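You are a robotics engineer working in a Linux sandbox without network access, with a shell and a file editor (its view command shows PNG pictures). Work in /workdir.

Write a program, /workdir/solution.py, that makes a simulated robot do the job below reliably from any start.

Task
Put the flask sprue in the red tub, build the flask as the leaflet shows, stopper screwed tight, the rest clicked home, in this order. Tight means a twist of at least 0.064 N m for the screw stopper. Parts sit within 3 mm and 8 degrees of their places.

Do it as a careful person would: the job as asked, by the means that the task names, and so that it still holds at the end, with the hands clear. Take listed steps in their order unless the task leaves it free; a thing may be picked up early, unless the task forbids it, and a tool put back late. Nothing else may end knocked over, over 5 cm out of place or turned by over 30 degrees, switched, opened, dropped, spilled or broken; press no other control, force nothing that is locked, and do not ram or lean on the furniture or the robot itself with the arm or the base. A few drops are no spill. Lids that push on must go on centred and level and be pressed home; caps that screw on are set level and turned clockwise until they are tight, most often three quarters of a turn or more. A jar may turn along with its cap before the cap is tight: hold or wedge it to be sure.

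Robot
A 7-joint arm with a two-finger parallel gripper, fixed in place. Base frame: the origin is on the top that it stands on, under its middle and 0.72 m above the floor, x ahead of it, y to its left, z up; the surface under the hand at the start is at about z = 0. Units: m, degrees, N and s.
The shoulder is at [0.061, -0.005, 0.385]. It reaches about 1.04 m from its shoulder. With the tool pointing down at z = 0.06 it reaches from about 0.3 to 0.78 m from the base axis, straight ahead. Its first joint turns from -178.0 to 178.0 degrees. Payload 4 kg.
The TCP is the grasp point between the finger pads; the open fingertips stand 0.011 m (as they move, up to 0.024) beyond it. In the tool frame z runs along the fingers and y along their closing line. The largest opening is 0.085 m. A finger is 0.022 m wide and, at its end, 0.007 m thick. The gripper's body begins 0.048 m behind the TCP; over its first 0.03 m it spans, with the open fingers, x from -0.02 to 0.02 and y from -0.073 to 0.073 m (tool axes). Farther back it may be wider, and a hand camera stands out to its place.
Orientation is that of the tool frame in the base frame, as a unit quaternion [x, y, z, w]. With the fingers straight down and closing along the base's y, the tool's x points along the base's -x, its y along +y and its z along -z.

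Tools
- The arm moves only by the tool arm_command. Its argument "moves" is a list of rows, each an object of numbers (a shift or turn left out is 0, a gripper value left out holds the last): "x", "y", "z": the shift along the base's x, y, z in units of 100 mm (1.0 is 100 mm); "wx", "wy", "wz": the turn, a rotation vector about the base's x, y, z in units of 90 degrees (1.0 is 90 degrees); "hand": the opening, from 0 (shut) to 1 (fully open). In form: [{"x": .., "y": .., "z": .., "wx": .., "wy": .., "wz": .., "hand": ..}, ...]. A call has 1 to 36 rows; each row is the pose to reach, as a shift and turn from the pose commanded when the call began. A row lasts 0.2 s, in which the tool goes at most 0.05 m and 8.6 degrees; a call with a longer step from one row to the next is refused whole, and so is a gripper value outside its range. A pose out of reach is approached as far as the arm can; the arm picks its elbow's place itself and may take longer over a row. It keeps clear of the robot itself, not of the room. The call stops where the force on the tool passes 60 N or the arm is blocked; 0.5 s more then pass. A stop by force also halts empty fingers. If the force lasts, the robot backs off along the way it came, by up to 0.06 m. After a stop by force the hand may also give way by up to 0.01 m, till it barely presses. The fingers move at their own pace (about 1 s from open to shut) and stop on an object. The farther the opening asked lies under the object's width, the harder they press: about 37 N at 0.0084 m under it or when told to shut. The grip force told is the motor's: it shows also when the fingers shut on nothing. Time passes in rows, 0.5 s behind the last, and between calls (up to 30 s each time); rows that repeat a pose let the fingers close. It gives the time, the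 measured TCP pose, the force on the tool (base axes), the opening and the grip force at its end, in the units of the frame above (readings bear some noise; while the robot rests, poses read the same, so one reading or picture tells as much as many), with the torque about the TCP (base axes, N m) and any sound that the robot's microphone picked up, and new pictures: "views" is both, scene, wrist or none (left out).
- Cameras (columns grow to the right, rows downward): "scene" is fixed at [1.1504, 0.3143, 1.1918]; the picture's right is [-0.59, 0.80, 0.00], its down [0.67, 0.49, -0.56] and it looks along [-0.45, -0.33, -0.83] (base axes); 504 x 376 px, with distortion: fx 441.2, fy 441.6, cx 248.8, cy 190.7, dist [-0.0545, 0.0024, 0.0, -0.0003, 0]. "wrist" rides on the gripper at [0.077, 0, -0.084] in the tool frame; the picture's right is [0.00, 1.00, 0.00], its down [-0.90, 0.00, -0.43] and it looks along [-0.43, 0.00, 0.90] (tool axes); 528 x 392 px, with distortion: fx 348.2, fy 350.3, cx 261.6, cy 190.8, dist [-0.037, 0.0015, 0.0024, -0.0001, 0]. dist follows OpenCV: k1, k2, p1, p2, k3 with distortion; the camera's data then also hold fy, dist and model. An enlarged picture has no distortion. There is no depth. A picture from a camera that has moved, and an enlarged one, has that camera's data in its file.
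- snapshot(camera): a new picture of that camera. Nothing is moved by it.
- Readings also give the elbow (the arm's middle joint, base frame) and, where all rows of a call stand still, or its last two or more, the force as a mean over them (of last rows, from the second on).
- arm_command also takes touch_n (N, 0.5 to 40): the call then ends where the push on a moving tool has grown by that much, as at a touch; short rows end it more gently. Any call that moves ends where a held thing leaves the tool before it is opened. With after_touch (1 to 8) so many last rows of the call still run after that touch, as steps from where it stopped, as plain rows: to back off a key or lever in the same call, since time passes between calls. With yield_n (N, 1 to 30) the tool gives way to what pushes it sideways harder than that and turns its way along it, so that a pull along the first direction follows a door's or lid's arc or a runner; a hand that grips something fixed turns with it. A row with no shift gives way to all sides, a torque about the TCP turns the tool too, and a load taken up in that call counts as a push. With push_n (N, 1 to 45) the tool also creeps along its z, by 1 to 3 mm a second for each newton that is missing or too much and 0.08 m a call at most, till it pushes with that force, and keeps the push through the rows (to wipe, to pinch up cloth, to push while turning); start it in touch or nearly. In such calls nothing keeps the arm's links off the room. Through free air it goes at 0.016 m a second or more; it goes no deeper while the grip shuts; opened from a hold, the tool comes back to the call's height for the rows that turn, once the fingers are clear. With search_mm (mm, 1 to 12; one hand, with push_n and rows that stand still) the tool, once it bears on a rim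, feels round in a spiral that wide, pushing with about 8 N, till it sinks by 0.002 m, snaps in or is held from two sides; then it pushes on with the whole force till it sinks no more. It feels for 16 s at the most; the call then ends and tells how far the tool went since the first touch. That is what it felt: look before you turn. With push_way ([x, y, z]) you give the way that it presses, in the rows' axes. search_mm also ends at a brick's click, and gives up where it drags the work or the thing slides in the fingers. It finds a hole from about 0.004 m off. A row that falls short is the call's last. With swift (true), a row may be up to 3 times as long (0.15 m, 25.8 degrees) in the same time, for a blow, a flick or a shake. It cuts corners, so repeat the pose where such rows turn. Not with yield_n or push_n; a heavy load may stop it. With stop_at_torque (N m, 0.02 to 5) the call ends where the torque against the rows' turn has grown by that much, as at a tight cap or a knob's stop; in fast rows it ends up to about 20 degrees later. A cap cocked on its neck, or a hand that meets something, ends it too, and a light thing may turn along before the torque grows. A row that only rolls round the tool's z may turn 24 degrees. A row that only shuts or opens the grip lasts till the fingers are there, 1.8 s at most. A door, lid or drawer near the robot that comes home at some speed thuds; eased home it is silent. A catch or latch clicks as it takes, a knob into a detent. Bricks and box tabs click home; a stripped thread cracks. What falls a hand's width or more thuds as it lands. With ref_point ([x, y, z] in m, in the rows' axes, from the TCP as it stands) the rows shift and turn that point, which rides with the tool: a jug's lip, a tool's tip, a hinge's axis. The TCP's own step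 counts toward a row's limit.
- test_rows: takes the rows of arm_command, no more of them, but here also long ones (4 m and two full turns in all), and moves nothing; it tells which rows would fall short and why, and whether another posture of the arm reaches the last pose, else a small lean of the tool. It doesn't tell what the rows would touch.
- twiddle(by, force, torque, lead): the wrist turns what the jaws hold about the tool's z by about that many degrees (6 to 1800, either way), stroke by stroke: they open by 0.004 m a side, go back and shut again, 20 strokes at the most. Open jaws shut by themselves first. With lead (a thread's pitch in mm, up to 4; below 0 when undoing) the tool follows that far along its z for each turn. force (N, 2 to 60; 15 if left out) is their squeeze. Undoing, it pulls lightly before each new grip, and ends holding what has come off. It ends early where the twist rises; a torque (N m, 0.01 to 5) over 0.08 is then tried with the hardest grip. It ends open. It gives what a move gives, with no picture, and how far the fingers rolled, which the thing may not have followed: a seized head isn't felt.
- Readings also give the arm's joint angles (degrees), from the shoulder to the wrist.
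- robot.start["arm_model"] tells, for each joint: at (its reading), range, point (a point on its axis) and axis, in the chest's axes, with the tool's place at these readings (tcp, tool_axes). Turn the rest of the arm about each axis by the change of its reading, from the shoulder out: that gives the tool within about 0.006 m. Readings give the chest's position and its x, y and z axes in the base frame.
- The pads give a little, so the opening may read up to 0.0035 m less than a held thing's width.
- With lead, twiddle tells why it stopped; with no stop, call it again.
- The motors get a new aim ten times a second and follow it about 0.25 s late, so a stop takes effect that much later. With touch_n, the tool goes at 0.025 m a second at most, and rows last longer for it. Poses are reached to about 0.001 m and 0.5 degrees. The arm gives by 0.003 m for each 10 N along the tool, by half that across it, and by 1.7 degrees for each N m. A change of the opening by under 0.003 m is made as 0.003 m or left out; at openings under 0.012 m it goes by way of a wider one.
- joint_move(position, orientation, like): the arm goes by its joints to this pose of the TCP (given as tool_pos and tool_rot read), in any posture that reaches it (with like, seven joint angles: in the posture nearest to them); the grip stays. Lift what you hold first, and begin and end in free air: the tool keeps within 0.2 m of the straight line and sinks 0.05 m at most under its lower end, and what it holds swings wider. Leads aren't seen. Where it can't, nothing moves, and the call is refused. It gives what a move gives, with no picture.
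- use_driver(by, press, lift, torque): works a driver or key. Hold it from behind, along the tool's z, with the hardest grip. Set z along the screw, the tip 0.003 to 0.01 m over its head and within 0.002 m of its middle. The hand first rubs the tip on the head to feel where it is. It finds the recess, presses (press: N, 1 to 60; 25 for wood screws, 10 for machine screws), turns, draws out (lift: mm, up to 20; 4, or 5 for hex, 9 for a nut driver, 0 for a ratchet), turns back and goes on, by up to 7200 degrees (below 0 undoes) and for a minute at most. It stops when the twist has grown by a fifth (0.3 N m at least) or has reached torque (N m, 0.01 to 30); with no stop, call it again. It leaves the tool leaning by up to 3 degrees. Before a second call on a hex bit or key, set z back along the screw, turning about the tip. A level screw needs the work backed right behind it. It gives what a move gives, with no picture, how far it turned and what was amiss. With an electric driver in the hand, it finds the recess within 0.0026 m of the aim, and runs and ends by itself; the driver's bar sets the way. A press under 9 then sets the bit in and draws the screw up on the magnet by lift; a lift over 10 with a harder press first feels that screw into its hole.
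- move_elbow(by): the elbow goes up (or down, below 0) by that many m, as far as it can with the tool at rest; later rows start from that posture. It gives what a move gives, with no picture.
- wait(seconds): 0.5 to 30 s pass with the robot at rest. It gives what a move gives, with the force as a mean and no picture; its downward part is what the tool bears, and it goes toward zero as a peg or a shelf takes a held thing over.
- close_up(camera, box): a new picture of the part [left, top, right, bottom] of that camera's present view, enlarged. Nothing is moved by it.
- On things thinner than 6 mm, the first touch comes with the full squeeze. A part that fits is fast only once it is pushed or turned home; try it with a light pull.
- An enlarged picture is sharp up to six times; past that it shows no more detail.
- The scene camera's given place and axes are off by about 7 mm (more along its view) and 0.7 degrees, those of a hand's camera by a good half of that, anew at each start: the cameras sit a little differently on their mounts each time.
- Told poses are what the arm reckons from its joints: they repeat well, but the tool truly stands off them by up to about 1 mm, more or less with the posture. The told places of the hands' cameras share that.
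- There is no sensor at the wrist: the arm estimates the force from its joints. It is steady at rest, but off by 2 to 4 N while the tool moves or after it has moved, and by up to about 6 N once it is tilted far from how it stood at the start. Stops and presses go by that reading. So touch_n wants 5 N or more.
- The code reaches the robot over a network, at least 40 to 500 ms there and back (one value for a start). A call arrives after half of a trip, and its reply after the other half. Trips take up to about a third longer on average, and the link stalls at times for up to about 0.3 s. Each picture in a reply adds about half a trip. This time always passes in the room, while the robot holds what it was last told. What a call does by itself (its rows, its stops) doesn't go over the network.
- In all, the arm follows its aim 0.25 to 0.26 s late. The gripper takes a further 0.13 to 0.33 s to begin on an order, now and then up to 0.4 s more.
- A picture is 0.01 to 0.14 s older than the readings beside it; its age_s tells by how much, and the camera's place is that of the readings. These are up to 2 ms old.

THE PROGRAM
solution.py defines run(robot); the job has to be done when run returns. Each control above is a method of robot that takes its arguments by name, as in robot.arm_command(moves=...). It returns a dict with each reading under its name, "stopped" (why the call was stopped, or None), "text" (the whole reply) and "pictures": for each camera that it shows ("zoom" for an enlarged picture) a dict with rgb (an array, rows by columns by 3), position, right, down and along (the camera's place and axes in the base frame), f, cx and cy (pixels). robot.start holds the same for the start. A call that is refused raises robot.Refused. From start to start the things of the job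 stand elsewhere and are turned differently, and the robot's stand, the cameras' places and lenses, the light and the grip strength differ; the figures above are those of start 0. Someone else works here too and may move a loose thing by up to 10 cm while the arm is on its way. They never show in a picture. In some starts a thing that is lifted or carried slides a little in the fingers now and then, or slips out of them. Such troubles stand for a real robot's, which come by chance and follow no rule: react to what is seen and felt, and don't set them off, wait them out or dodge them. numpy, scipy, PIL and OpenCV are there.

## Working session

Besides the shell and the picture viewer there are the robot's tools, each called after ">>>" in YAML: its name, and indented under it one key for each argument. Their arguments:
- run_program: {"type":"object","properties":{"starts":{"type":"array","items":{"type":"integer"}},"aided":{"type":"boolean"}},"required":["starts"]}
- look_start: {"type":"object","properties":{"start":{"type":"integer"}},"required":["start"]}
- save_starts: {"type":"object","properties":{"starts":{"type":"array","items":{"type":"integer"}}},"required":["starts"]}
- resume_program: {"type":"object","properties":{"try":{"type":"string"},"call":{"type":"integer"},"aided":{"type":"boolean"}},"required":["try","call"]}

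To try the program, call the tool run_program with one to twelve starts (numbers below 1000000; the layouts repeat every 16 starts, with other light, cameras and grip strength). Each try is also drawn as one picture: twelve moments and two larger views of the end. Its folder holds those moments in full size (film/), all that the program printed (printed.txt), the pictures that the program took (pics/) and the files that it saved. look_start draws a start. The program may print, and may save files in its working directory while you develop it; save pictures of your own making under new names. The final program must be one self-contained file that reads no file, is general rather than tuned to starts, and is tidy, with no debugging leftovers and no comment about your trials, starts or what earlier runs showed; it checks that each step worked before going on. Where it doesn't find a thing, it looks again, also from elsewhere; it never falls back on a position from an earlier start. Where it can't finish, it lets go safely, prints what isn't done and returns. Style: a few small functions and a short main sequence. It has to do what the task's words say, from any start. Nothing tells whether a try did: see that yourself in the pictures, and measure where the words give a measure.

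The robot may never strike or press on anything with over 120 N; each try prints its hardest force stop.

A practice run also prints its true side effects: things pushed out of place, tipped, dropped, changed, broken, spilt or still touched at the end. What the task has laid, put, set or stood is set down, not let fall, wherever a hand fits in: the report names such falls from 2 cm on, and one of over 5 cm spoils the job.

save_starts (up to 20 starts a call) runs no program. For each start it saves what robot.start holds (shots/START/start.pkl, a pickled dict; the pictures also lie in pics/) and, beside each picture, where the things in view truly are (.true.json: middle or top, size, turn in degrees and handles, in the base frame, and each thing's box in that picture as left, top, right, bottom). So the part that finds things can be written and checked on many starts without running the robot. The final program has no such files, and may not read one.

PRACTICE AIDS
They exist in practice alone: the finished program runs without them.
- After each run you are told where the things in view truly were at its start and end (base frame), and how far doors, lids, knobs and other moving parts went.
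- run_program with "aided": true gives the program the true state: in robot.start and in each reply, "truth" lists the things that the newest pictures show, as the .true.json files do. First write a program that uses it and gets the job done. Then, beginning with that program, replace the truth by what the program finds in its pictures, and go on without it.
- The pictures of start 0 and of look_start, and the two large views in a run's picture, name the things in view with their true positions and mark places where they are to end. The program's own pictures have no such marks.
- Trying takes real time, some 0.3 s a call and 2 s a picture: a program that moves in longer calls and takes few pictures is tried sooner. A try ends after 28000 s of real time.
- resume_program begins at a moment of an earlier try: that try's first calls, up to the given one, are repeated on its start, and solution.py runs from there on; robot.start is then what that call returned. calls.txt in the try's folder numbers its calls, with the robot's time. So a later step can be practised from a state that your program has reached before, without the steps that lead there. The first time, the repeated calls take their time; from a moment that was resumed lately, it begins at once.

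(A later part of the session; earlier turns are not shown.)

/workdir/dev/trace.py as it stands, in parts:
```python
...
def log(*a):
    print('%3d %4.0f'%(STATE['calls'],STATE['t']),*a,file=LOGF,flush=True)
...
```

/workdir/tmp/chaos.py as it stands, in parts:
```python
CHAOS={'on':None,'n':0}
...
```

>>> run_program:
  starts: [80,81,82,83,87,88,93,94,95,85,89,92]
  aided: true

```text
start 80: the program ran to its end; ended at 1758 s after 861 calls; force stops 0; side effects: none; picture: runs/064_start80/film.png
truly, at the start (base frame, m): flask sprue middle [0.507, -0.244, 0.048], turned 65.0 degrees; red tub top [0.209, -0.212, 0.004], turned -75.0 degrees; flask foot middle [0.717, 0.037, 0.01], turned -177.0 degrees; liner cushion middle [0.833, -0.027, 0.01], turned -122.0 degrees; steel liner middle [0.784, -0.129, 0.085], turned -139.0 degrees; rubber collar middle [0.932, -0.174, 0.005], turned -71.0 degrees; tea strainer middle [0.947, -0.012, 0.019], turned 34.0 degrees; stopper spring middle [0.376, 0.076, 0.01], turned 92.0 degrees; inner cup middle [0.527, -0.236, 0.015], turned 42.0 degrees; small flask shell middle [0.406, -0.18, 0.04], turned 65.0 degrees; neck gasket middle [0.431, 0.073, 0.004], turned -121.0 degrees; screw stopper middle [0.622, -0.044, 0.013], turned -175.0 degrees; pouring button middle [0.506, -0.024, 0.008], turned 57.0 degrees; flask cup middle [0.389, -0.042, 0.026], turned -74.0 degrees
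truly, at the end (base frame, m): flask sprue middle [0.207, -0.211, 0.036], turned -52.0 degrees; red tub top [0.209, -0.212, 0.004], turned -75.0 degrees; flask foot middle [0.601, -0.14, 0.016], turned 169.0 degrees; small flask shell middle [0.583, -0.139, 0.112], turned 180.0 degrees; flask cup middle [0.601, -0.14, 0.219], turned -90.0 degrees; leaflet middle [0.634, -0.417, 0.133], turned 178.0 degrees

start 81: the program ran to its end; ended at 1540 s after 892 calls; force stops 0; side effects: none; picture: runs/064_start81/film.png
truly, at the start (base frame, m): flask sprue middle [0.347, -0.108, 0.048], turned -145.0 degrees; red tub top [0.229, -0.268, 0.004], turned -154.0 degrees; flask foot middle [0.903, -0.003, 0.01], turned -88.0 degrees; liner cushion middle [0.761, -0.003, 0.01], turned -1.0 degrees; steel liner middle [0.74, -0.213, 0.085], turned -107.0 degrees; rubber collar middle [0.893, -0.219, 0.005], turned -14.0 degrees; tea strainer middle [0.564, 0.059, 0.019], turned -19.0 degrees; stopper spring middle [0.62, -0.008, 0.01], turned -136.0 degrees; inner cup middle [0.62, -0.245, 0.015], turned 115.0 degrees; small flask shell middle [0.403, -0.213, 0.04], turned -145.0 degrees; neck gasket middle [0.551, -0.034, 0.004], turned -22.0 degrees; screw stopper middle [0.496, 0.063, 0.013], turned 20.0 degrees; pouring button middle [0.42, -0.006, 0.008], turned -74.0 degrees; flask cup middle [0.342, 0.0, 0.026], turned -84.0 degrees; red tub middle [0.229, -0.268, 0.023], turned -154.0 degrees; leaflet middle [0.537, -0.4, 0.133], turned 177.0 degrees
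truly, at the end (base frame, m): flask sprue middle [0.228, -0.268, 0.036], turned -91.0 degrees; red tub top [0.229, -0.268, 0.004], turned -154.0 degrees; flask foot middle [0.601, -0.141, 0.016], turned -57.0 degrees; small flask shell middle [0.583, -0.14, 0.112], turned 179.0 degrees; flask cup middle [0.601, -0.141, 0.219], turned -98.0 degrees; leaflet middle [0.537, -0.4, 0.133], turned 177.0 degrees

start 82: the program ran to its end; ended at 1770 s after 903 calls; force stops 0; side effects: none; picture: runs/064_start82/film.png
truly, at the start (base frame, m): flask sprue middle [0.402, 0.233, 0.048], turned 86.0 degrees; red tub top [0.086, 0.329, 0.004], turned -155.0 degrees; flask foot middle [0.696, 0.41, 0.01], turned -130.0 degrees; liner cushion middle [0.855, 0.263, 0.01], turned 67.0 degrees; steel liner middle [0.685, 0.202, 0.085], turned 163.0 degrees; rubber collar middle [0.85, 0.396, 0.005], turned -7.0 degrees; tea strainer middle [0.545, 0.429, 0.019], turned 93.0 degrees; stopper spring middle [0.414, 0.192, 0.01], turned 80.0 degrees; inner cup middle [0.466, 0.382, 0.015], turned -161.0 degrees; small flask shell middle [0.285, 0.256, 0.04], turned 86.0 degrees; neck gasket middle [0.208, 0.433, 0.004], turned -173.0 degrees; screw stopper middle [0.231, 0.36, 0.013], turned -25.0 degrees; pouring button middle [0.479, 0.474, 0.008], turned 164.0 degrees; flask cup middle [0.37, 0.36, 0.026], turned -97.0 degrees; red tub middle [0.086, 0.329, 0.023], turned -155.0 degrees
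truly, at the end (base frame, m): flask sprue middle [0.085, 0.327, 0.036], turned 89.0 degrees; flask foot middle [0.5, 0.26, 0.016], turned -70.0 degrees; small flask shell middle [0.483, 0.26, 0.112], turned 180.0 degrees; flask cup middle [0.5, 0.26, 0.219], turned -112.0 degrees; leaflet middle [0.53, 0.016, 0.133], turned 180.0 degrees

start 83: the program ran to its end; ended at 2085 s after 980 calls; force stops 0; side effects: fl stopper on the floor; picture: runs/064_start83/film.png
truly, at the start (base frame, m): flask sprue middle [0.315, 0.23, 0.216], turned 165.0 degrees; red tub top [0.122, 0.333, 0.004], turned -172.0 degrees; flask foot middle [0.889, 0.233, 0.01], turned -28.0 degrees; liner cushion middle [0.612, 0.166, 0.01], turned -38.0 degrees; steel liner middle [0.665, 0.277, 0.085], turned 26.0 degrees; rubber collar middle [0.761, 0.139, 0.005], turned 116.0 degrees; tea strainer middle [0.752, 0.385, 0.019], turned -53.0 degrees; stopper spring middle [0.208, 0.386, 0.01], turned 33.0 degrees; inner cup middle [0.425, 0.472, 0.015], turned 139.0 degrees; small flask shell middle [0.298, 0.234, 0.098], turned 165.0 degrees; neck gasket middle [0.2, 0.507, 0.004], turned 56.0 degrees; screw stopper middle [0.091, 0.483, 0.013], turned 146.0 degrees; pouring button middle [0.41, 0.163, 0.008], turned -16.0 degrees; flask cup middle [0.269, 0.387, 0.026], turned 94.0 degrees; red tub middle [0.122, 0.333, 0.023], turned -172.0 degrees
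truly, at the end (base frame, m): flask sprue middle [0.122, 0.334, 0.036], turned -105.0 degrees; red tub top [0.122, 0.333, 0.004], turned -172.0 degrees; flask foot middle [0.5, 0.26, 0.016], turned -28.0 degrees; tea strainer middle [0.5, 0.259, 0.18], turned -107.0 degrees; stopper spring middle [0.208, 0.386, 0.01], turned 33.0 degrees; inner cup middle [0.425, 0.472, 0.015], turned 139.0 degrees; small flask shell middle [0.483, 0.26, 0.112], turned 179.0 degrees; neck gasket middle [0.5, 0.26, 0.203], turned -36.0 degrees; screw stopper middle [-0.565, 1.2, -0.7], turned -123.0 degrees; pouring button middle [0.41, 0.163, 0.008], turned -16.0 degrees; flask cup middle [0.269, 0.387, 0.026], turned 94.0 degrees; leaflet middle [0.453, 0.011, 0.133], turned -178.0 degrees
Not finished: the stopper is not on the flask. Not built in: stopper, spring, button, inner cup, cup.

start 87: the program ran to its end; ended at 1838 s after 908 calls; force stops 0; side effects: none; picture: runs/064_start87/film.png
truly, at the start (base frame, m): flask sprue middle [0.364, -0.095, 0.048], turned -152.0 degrees; red tub top [0.211, -0.209, 0.004], turned -175.0 degrees; flask foot middle [0.777, 0.014, 0.01], turned -40.0 degrees; liner cushion middle [0.566, 0.047, 0.01], turned 14.0 degrees; steel liner middle [0.82, -0.117, 0.085], turned -8.0 degrees; rubber collar middle [0.988, -0.089, 0.005], turned -29.0 degrees; tea strainer middle [0.895, 0.029, 0.019], turned -36.0 degrees; stopper spring middle [0.572, -0.01, 0.01], turned 64.0 degrees; inner cup middle [0.464, 0.074, 0.015], turned 106.0 degrees; small flask shell middle [0.406, -0.207, 0.04], turned -152.0 degrees; neck gasket middle [0.719, -0.221, 0.004], turned 163.0 degrees; screw stopper middle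 [0.492, -0.031, 0.013], turned 161.0 degrees; pouring button middle [0.426, -0.015, 0.008], turned 140.0 degrees; flask cup middle [0.237, -0.039, 0.026], turned -95.0 degrees; leaflet middle [0.636, -0.403, 0.133], turned -179.0 degrees; red tub middle [0.211, -0.209, 0.023], turned -175.0 degrees
truly, at the end (base frame, m): flask sprue middle [0.21, -0.209, 0.036], turned -61.0 degrees; red tub top [0.211, -0.209, 0.004], turned -175.0 degrees; flask foot middle [0.6, -0.139, 0.016], turned 38.0 degrees; small flask shell middle [0.583, -0.139, 0.112], turned 180.0 degrees; flask cup middle [0.6, -0.139, 0.219], turned -81.0 degrees; leaflet middle [0.636, -0.403, 0.133], turned -179.0 degrees

start 88: the program ran to its end; ended at 1977 s after 1021 calls; force stops 0; side effects: none; picture: runs/064_start88/film.png
truly, at the start (base frame, m): flask sprue middle [0.372, -0.015, 0.048], turned 173.0 degrees; red tub top [0.21, -0.207, 0.004], turned 170.0 degrees; flask foot middle [0.675, 0.005, 0.01], turned -110.0 degrees; liner cushion middle [0.919, 0.033, 0.01], turned 76.0 degrees; steel liner middle [0.824, -0.239, 0.085], turned 97.0 degrees; rubber collar middle [0.716, -0.149, 0.005], turned 172.0 degrees; tea strainer middle [0.871, -0.069, 0.019], turned -48.0 degrees; stopper spring middle [0.524, -0.245, 0.01], turned 150.0 degrees; inner cup middle [0.465, 0.045, 0.015], turned -166.0 degrees; small flask shell middle [0.342, -0.131, 0.04], turned 173.0 degrees; neck gasket middle [0.325, 0.021, 0.004], turned 134.0 degrees; screw stopper middle [0.492, -0.143, 0.013], turned 103.0 degrees; pouring button middle [0.576, 0.012, 0.008], turned -115.0 degrees; flask cup middle [0.213, 0.018, 0.026], turned -19.0 degrees; leaflet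 middle [0.469, -0.402, 0.133], turned 175.0 degrees; red tub middle [0.21, -0.207, 0.023], turned 170.0 degrees
truly, at the end (base frame, m): flask sprue middle [0.21, -0.208, 0.036], turned -34.0 degrees; red tub top [0.21, -0.207, 0.004], turned 170.0 degrees; flask foot middle [0.601, -0.14, 0.016], turned -123.0 degrees; small flask shell middle [0.583, -0.14, 0.112], turned -180.0 degrees; flask cup middle [0.601, -0.14, 0.219], turned -35.0 degrees; leaflet middle [0.469, -0.402, 0.133], turned 175.0 degrees

start 93: the program ran to its end; ended at 583 s after 385 calls; force stops 0; side effects: fl shell/sprue was dropped, not set down; flask sprue was let fall 11 cm into its place; picture: runs/064_start93/film.png
truly, at the start (base frame, m): flask sprue middle [0.402, -0.177, 0.216], turned 165.0 degrees; red tub top [0.231, -0.195, 0.004], turned 180.0 degrees; flask foot middle [0.594, 0.056, 0.01], turned 74.0 degrees; liner cushion middle [0.466, -0.024, 0.01], turned 95.0 degrees; steel liner middle [0.905, -0.339, 0.085], turned 174.0 degrees; rubber collar middle [0.771, -0.139, 0.005], turned -66.0 degrees; tea strainer middle [0.943, -0.014, 0.019], turned 125.0 degrees; stopper spring middle [0.172, -0.03, 0.01], turned 23.0 degrees; inner cup middle [0.303, 0.047, 0.015], turned -159.0 degrees; small flask shell middle [0.385, -0.173, 0.098], turned 165.0 degrees; neck gasket middle [0.524, -0.219, 0.004], turned 52.0 degrees; screw stopper middle [0.691, -0.058, 0.013], turned -33.0 degrees; pouring button middle [0.546, -0.057, 0.008], turned -121.0 degrees; flask cup middle [0.362, -0.041, 0.026], turned -175.0 degrees
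truly, at the end (base frame, m): flask sprue middle [0.402, -0.177, 0.217], turned 169.0 degrees; red tub top [0.231, -0.195, 0.004], turned 180.0 degrees; flask foot middle [0.594, 0.056, 0.01], turned 74.0 degrees; liner cushion middle [0.466, -0.024, 0.01], turned 95.0 degrees; steel liner middle [0.905, -0.339, 0.085], turned 174.0 degrees; rubber collar middle [0.771, -0.139, 0.005], turned -66.0 degrees; tea strainer middle [0.943, -0.014, 0.019], turned 125.0 degrees; stopper spring middle [0.172, -0.03, 0.01], turned 23.0 degrees; inner cup middle [0.388, 0.05, 0.015], turned -99.0 degrees; small flask shell middle [0.385, -0.172, 0.098], turned 166.0 degrees; neck gasket middle [0.524, -0.219, 0.004], turned 52.0 degrees; screw stopper middle [0.691, -0.058, 0.013], turned -33.0 degrees; pouring button middle [0.546, -0.057, 0.008], turned -121.0 degrees; flask cup middle [0.362, -0.041, 0.026], turned -175.0 degrees; red tub middle [0.231, -0.195, 0.023], turned 180.0 degrees
Not finished: the sprue is not where it was. Not built in: sprue, foot, cushion, liner, collar, strainer, shell, gasket, stopper, spring, button, inner cup, cup.

start 94: the program ran to its end; ended at 1528 s after 890 calls; force stops 0; side effects: none; picture: runs/064_start94/film.png
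truly, at the start (base frame, m): flask sprue middle [0.391, 0.331, 0.048], turned -175.0 degrees; red tub top [0.225, 0.253, 0.004], turned 176.0 degrees; flask foot middle [0.735, 0.391, 0.01], turned -123.0 degrees; liner cushion middle [0.557, 0.354, 0.01], turned 143.0 degrees; steel liner middle [0.892, 0.376, 0.085], turned 126.0 degrees; rubber collar middle [0.683, 0.159, 0.005], turned 163.0 degrees; tea strainer middle [0.704, 0.269, 0.019], turned -112.0 degrees; stopper spring middle [0.711, 0.485, 0.01], turned -89.0 degrees; inner cup middle [0.321, 0.394, 0.015], turned -62.0 degrees; small flask shell middle [0.386, 0.211, 0.04], turned -175.0 degrees; neck gasket middle [0.422, 0.37, 0.004], turned 159.0 degrees; screw stopper middle [0.608, 0.447, 0.013], turned 52.0 degrees; pouring button middle [0.368, 0.458, 0.008], turned 91.0 degrees; flask cup middle [0.193, 0.423, 0.026], turned 81.0 degrees; leaflet middle [0.595, -0.005, 0.133], turned -179.0 degrees; red tub middle [0.225, 0.253, 0.023], turned 176.0 degrees
truly, at the end (base frame, m): flask sprue middle [0.224, 0.252, 0.036], turned 63.0 degrees; red tub top [0.225, 0.253, 0.004], turned 176.0 degrees; flask foot middle [0.6, 0.261, 0.016], turned -129.0 degrees; stopper spring middle [0.704, 0.5, 0.007], turned -152.0 degrees; inner cup middle [0.321, 0.394, 0.015], turned -62.0 degrees; small flask shell middle [0.583, 0.261, 0.112], turned 179.0 degrees; pouring button middle [0.368, 0.458, 0.008], turned 91.0 degrees; flask cup middle [0.193, 0.423, 0.026], turned 81.0 degrees; red tub middle [0.225, 0.253, 0.023], turned 176.0 degrees
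Not finished: the hand cannot get at the spring. Not built in: spring, button, inner cup, cup.

start 95: the program ran to its end; ended at 146 s after 84 calls; force stops 0; side effects: fl shell is still touched; picture: runs/064_start95/film.png
truly, at the start (base frame, m): flask sprue middle [0.307, -0.114, 0.048], turned -119.0 degrees; flask foot middle [0.769, -0.037, 0.01], turned -8.0 degrees; liner cushion middle [0.455, -0.011, 0.01], turned 106.0 degrees; steel liner middle [0.739, -0.179, 0.085], turned -113.0 degrees; rubber collar middle [0.896, -0.012, 0.005], turned 172.0 degrees; tea strainer middle [0.894, 0.06, 0.019], turned 157.0 degrees; stopper spring middle [0.611, 0.052, 0.01], turned -97.0 degrees; inner cup middle [0.438, 0.072, 0.015], turned 29.0 degrees; small flask shell middle [0.404, -0.185, 0.04], turned -119.0 degrees; neck gasket middle [0.575, -0.25, 0.004], turned -72.0 degrees; screw stopper middle [0.609, -0.013, 0.013], turned -62.0 degrees; pouring button middle [0.348, 0.019, 0.008], turned -138.0 degrees; flask cup middle [0.233, -0.037, 0.026], turned 177.0 degrees
truly, at the end (base frame, m): flask sprue middle [0.405, -0.16, 0.251], turned 104.0 degrees; flask foot middle [0.769, -0.037, 0.01], turned -8.0 degrees; liner cushion middle [0.455, -0.011, 0.01], turned 106.0 degrees; steel liner middle [0.739, -0.179, 0.085], turned -113.0 degrees; rubber collar middle [0.896, -0.012, 0.005], turned 172.0 degrees; tea strainer middle [0.894, 0.06, 0.019], turned 157.0 degrees; stopper spring middle [0.611, 0.052, 0.01], turned -97.0 degrees; inner cup middle [0.438, 0.072, 0.015], turned 29.0 degrees; small flask shell middle [0.402, -0.143, 0.132], turned 104.0 degrees; neck gasket middle [0.575, -0.25, 0.004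], turned -72.0 degrees; screw stopper middle [0.609, -0.013, 0.013], turned -62.0 degrees; pouring button middle [0.348, 0.019, 0.008], turned -138.0 degrees; flask cup middle [0.233, -0.037, 0.026], turned 177.0 degrees; red tub middle [0.206, -0.231, 0.023], turned -176.0 degrees; leaflet middle [0.65, -0.409, 0.133], turned 177.0 degrees
cv2.error: OpenCV(4.12.0) /io/opencv/modules/imgproc/src/imgwarp.cpp:1703: error: (-215:Assertion failed) !_map1.empty() in function 'remap'

start 85: the program ran to its end; ended at 1899 s after 987 calls; force stops 0; side effects: fl shell on the floor; picture: runs/064_start85/film.png
truly, at the start (base frame, m): flask sprue middle [0.438, -0.199, 0.048], turned -20.0 degrees; flask foot middle [0.196, -0.291, 0.01], turned 131.0 degrees; liner cushion middle [0.086, -0.156, 0.01], turned -134.0 degrees; steel liner middle [0.202, -0.044, 0.085], turned -32.0 degrees; rubber collar middle [0.014, -0.242, 0.005], turned -103.0 degrees; tea strainer middle [0.055, -0.327, 0.019], turned -20.0 degrees; stopper spring middle [0.379, -0.321, 0.01], turned 143.0 degrees; inner cup middle [0.534, -0.252, 0.015], turned -26.0 degrees; small flask shell middle [0.494, -0.093, 0.04], turned -20.0 degrees; neck gasket middle [0.312, -0.291, 0.004], turned 29.0 degrees; screw stopper middle [0.745, -0.271, 0.013], turned 119.0 degrees; pouring button middle [0.592, -0.053, 0.008], turned 19.0 degrees; flask cup middle [0.629, -0.298, 0.026], turned 113.0 degrees
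truly, at the end (base frame, m): flask sprue middle [0.715, -0.096, 0.036], turned -121.0 degrees; red tub top [0.718, -0.096, 0.004], turned -178.0 degrees; flask foot middle [0.35, -0.111, 0.016], turned 175.0 degrees; steel liner middle [0.352, -0.111, 0.107], turned -33.0 degrees; rubber collar middle [0.352, -0.111, 0.183], turned -26.0 degrees; tea strainer middle [0.352, -0.111, 0.18], turned -2.0 degrees; stopper spring middle [0.377, -0.286, 0.01], turned 134.0 degrees; inner cup middle [0.585, -0.259, 0.015], turned -21.0 degrees; small flask shell middle [-0.066, -0.747, -0.68], turned 136.0 degrees; neck gasket middle [0.312, -0.291, 0.004], turned 29.0 degrees; screw stopper middle [0.745, -0.271, 0.013], turned 119.0 degrees; pouring button middle [0.592, -0.053, 0.008], turned 19.0 degrees; flask cup middle [0.63, -0.299, 0.026], turned 113.0 degrees; leaflet middle [0.389, 0.15, 0.133], turned 3.0 degrees
Not finished: the shell is not on the flask. Not built in: shell, gasket, stopper, spring, button, inner cup, cup.

start 89: the program ran to its end; ended at 949 s after 515 calls; force stops 0; side effects: fl shell/sprue was dropped, not set down; flask sprue was let fall 23 cm into its place; picture: runs/064_start89/film.png
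truly, at the start (base frame, m): flask sprue middle [0.267, -0.417, 0.048], turned 76.0 degrees; red tub top [0.014, -0.283, 0.004], turned -149.0 degrees; flask foot middle [0.559, -0.534, 0.01], turned 159.0 degrees; liner cushion middle [0.63, -0.686, 0.01], turned -135.0 degrees; steel liner middle [0.371, -0.676, 0.085], turned -137.0 degrees; rubber collar middle [0.454, -0.738, 0.005], turned -61.0 degrees; tea strainer middle [0.41, -0.439, 0.019], turned 94.0 degrees; stopper spring middle [0.353, -0.401, 0.01], turned 93.0 degrees; inner cup middle [0.418, -0.577, 0.015], turned 86.0 degrees; small flask shell middle [0.155, -0.374, 0.04], turned 76.0 degrees; neck gasket middle [0.263, -0.396, 0.004], turned -37.0 degrees; screw stopper middle [0.242, -0.613, 0.013], turned 10.0 degrees; pouring button middle [0.349, -0.271, 0.008], turned 108.0 degrees; flask cup middle [0.236, -0.232, 0.026], turned -67.0 degrees
truly, at the end (base frame, m): red tub top [0.014, -0.283, 0.004], turned -149.0 degrees; flask foot middle [0.559, -0.534, 0.01], turned 159.0 degrees; liner cushion middle [0.63, -0.686, 0.01], turned -135.0 degrees; steel liner middle [0.371, -0.676, 0.085], turned -137.0 degrees; rubber collar middle [0.454, -0.738, 0.005], turned -61.0 degrees; tea strainer middle [0.41, -0.439, 0.019], turned 94.0 degrees; stopper spring middle [0.353, -0.401, 0.01], turned 93.0 degrees; inner cup middle [0.494, -0.445, 0.015], turned 101.0 degrees; small flask shell middle [0.202, -0.442, 0.098], turned 31.0 degrees; neck gasket middle [0.263, -0.396, 0.004], turned -37.0 degrees; screw stopper middle [0.242, -0.613, 0.013], turned 10.0 degrees; pouring button middle [0.349, -0.271, 0.008], turned 108.0 degrees; flask cup middle [0.236, -0.232, 0.026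], turned -67.0 degrees; leaflet middle [0.109, -0.694, 0.133], turned 136.0 degrees
Not finished: the sprue is not where it was. Not built in: sprue, foot, cushion, liner, collar, strainer, shell, gasket, stopper, spring, button, inner cup, cup.

start 92: the program ran to its end; ended at 706 s after 430 calls; force stops 0; side effects: none; picture: runs/064_start92/film.png
truly, at the start (base frame, m): flask sprue middle [0.322, 0.45, 0.048], turned 151.0 degrees; flask foot middle [0.281, 0.606, 0.01], turned -128.0 degrees; liner cushion middle [0.494, 0.514, 0.01], turned -51.0 degrees; steel liner middle [0.455, 0.631, 0.085], turned 34.0 degrees; rubber collar middle [0.495, 0.77, 0.005], turned -33.0 degrees; tea strainer middle [0.538, 0.565, 0.019], turned -99.0 degrees; stopper spring middle [0.315, 0.522, 0.01], turned -107.0 degrees; inner cup middle [0.176, 0.437, 0.015], turned -130.0 degrees; small flask shell middle [0.251, 0.354, 0.04], turned 151.0 degrees; neck gasket middle [0.407, 0.363, 0.004], turned -76.0 degrees; screw stopper middle [0.241, 0.491, 0.013], turned -64.0 degrees; pouring button middle [0.1, 0.476, 0.008], turned 39.0 degrees; flask cup middle [0.037, 0.343, 0.026], turned -155.0 degrees; red tub middle [0.126, 0.234, 0.023], turned 139.0 degrees
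truly, at the end (base frame, m): flask sprue middle [0.14, 0.249, 0.036], turned 74.0 degrees; red tub top [0.126, 0.234, 0.004], turned 139.0 degrees; flask foot middle [0.382, 0.467, 0.016], turned -143.0 degrees; liner cushion middle [0.382, 0.467, 0.02], turned -38.0 degrees; steel liner middle [0.317, 0.608, 0.085], turned 34.0 degrees; rubber collar middle [0.495, 0.77, 0.005], turned -33.0 degrees; tea strainer middle [0.538, 0.565, 0.019], turned -99.0 degrees; stopper spring middle [0.315, 0.522, 0.01], turned -107.0 degrees; inner cup middle [0.176, 0.437, 0.015], turned -130.0 degrees; small flask shell middle [0.304, 0.318, 0.098], turned 14.0 degrees; neck gasket middle [0.407, 0.363, 0.004], turned -76.0 degrees; screw stopper middle [0.241, 0.491, 0.013], turned -64.0 degrees; pouring button middle [0.1, 0.476, 0.008], turned 39.0 degrees; flask cup middle [0.037, 0.343, 0.026], turned -155.0 degrees
Not finished: there is no free way for the arm. Not built in: liner, collar, strainer, shell, gasket, stopper, spring, button, inner cup, cup.
```

```bash
cd /workdir; cat > dev/tr.sh <<'E'
#!/bin/bash
for d in /workdir/runs/$1; do echo "== $(basename $d) $(grep CHAOS $d/log.txt | sed 's/ \+/ /g' | tr '\n' ';')"; grep -E 'TROUBLE|Traceback|Error' $d/log.txt | grep -v chaos | sed 's/!! TROUBLE in //; s/ \+/ /g' | cut -c1-110 | awk '{k=$3 $6 $7 $8; if (c[k]++<1) print}'; done
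E
chmod +x dev/tr.sh; dev/tr.sh '064_*'
```

```text
== 064_start80  1 1 CHAOS ['stopper'];541 1046 CHAOS drop stopper (621.1 -39.9 125.6);
298 564 locate : the collar is not where it was w20.8 sq0
== 064_start81  1 2 CHAOS ['button'];689 1189 CHAOS drop button (419.2 -6.0 310.1);
422 688 locate : the gasket is not where it was w17.2 sq0
== 064_start82  1 2 CHAOS ['strainer'];404 733 CHAOS drop strainer (544.5 428.4 265.8);
187 346 locate : the cushion is not where it was w55.2 sq0
== 064_start83  1 1 CHAOS ['stopper'];581 1138 CHAOS drop stopper (91.4 483.3 324.2);
187 375 put_down : the arm was stopped on its way: the held thing left the tool; the commanded pose is now the
474 939 locate : the gasket is not where it was w17.6 sq0
677 1360 measure_part : the stopper is not on the flask w84.8 sq0
== 064_start85  1 2 CHAOS ['strainer'];373 645 CHAOS drop strainer (55.1 -327.2 265.0);
511 894 set_on : the arm was stopped on its way: the held thing left the tool; the commanded pose is now the m
628 1127 measure_part : the shell is not on the flask w85.3 sq0
== 064_start87  1 2 CHAOS ['stopper'];543 1056 CHAOS drop stopper (491.3 -30.7 326.1);
== 064_start88  1 2 CHAOS ['spring'];811 1587 CHAOS drop spring (525.1 -244.9 328.2);
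438 816 locate : the strainer is not where it was w52.0 sq0
== 064_start89  1 2 CHAOS ['sprue'];245 452 CHAOS drop sprue (191.2 -448.6 320.0);
305 559 locate : the sprue is not where it was w21.7 sq0
362 669 look_for : the sprue is not where it was w85.1 sq0
368 680 stage : there is no free place for the shell w85.1 sq0
== 064_start92  1 2 CHAOS ['stopper'];
231 380 pick_up : the liner is not held w29.1 sq0
280 438 look_for : there is no free way for the arm w85.1 sq0
280 438 pick_up : there is no free way for the arm w85.1 sq0
== 064_start93  1 1 CHAOS ['sprue'];109 178 CHAOS drop sprue (399.0 -176.5 320.1);
167 262 remove_sprue : the hand cannot get at the sprue w84.6 sq0
294 448 locate : the sprue is not where it was w21.5 sq0
== 064_start94  1 1 CHAOS ['spring'];643 1171 CHAOS drop spring (706.6 482.7 71.6);
399 695 locate : the gasket is not where it was w17.0 sq0
706 1260 stage : the hand cannot get at the spring w85.1 sq0
== 064_start95  1 1 CHAOS ['sprue'];
```

```bash
cd /workdir; wc -l src/*.py; cat build.sh
```

```text
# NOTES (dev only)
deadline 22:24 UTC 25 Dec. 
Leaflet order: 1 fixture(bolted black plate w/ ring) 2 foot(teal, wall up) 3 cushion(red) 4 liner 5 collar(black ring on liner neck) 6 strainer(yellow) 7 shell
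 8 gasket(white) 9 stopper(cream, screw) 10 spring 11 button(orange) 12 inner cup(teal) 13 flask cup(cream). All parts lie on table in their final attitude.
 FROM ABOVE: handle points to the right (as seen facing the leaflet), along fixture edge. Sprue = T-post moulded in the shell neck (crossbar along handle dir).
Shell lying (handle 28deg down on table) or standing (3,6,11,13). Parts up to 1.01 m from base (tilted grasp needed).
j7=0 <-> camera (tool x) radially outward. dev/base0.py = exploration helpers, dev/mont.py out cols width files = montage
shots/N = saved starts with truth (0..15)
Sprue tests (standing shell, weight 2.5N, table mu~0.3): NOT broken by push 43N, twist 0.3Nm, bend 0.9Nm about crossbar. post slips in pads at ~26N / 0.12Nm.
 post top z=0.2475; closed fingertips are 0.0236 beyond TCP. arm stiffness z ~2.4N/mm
Profiles mm (r,z): foot base r49 z0-8, wall 41.4-43.2 top20, floor~5, inner ring 21.8-24.2 top14.2 | cushion r20.5 chamf 19@20 dish 13@20,12@17 | liner r39, shoulder flat r27.2@155.3, neck r19 top169 inner 14.8/16.2
 collar 27/19.4 h10 | strainer flange 19.1 z30-36,18.2@37, inner13, body14.4 | spring 6.6/4.2 h20 | inner cup 25, 23.2@30 | gasket 22/16.4 h8 | stopper r21 z11-25 recess 12.4/11.4 floor20 hole7
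 button 11, 10@16 | cup 34.6 z0-22, 28.8@50, 27.1@52.  Fixture bolts at +-53.2mm (bright hex tops z~8) -> hand-eye calibration targets (need lateral offsets too).
close_up returns no readings. Real time ~0.25 s per sim s + 2 s/picture. Elbow wanders when rolling the tool in rows; joint_move(like) resets.
   95 src/00_head.py
  122 src/10_geom.py
   86 src/20_arm.py
  198 src/30_plan.py
  193 src/40_see.py
  181 src/45_find.py
  231 src/50_handle.py
  330 src/60_job.py
 1436 total
#!/bin/bash
# usage: build.sh [extra files appended]
cd /workdir; cat src/*.py "$@" > solution.py; python -c "import ast;ast.parse(open('solution.py').read())"
```

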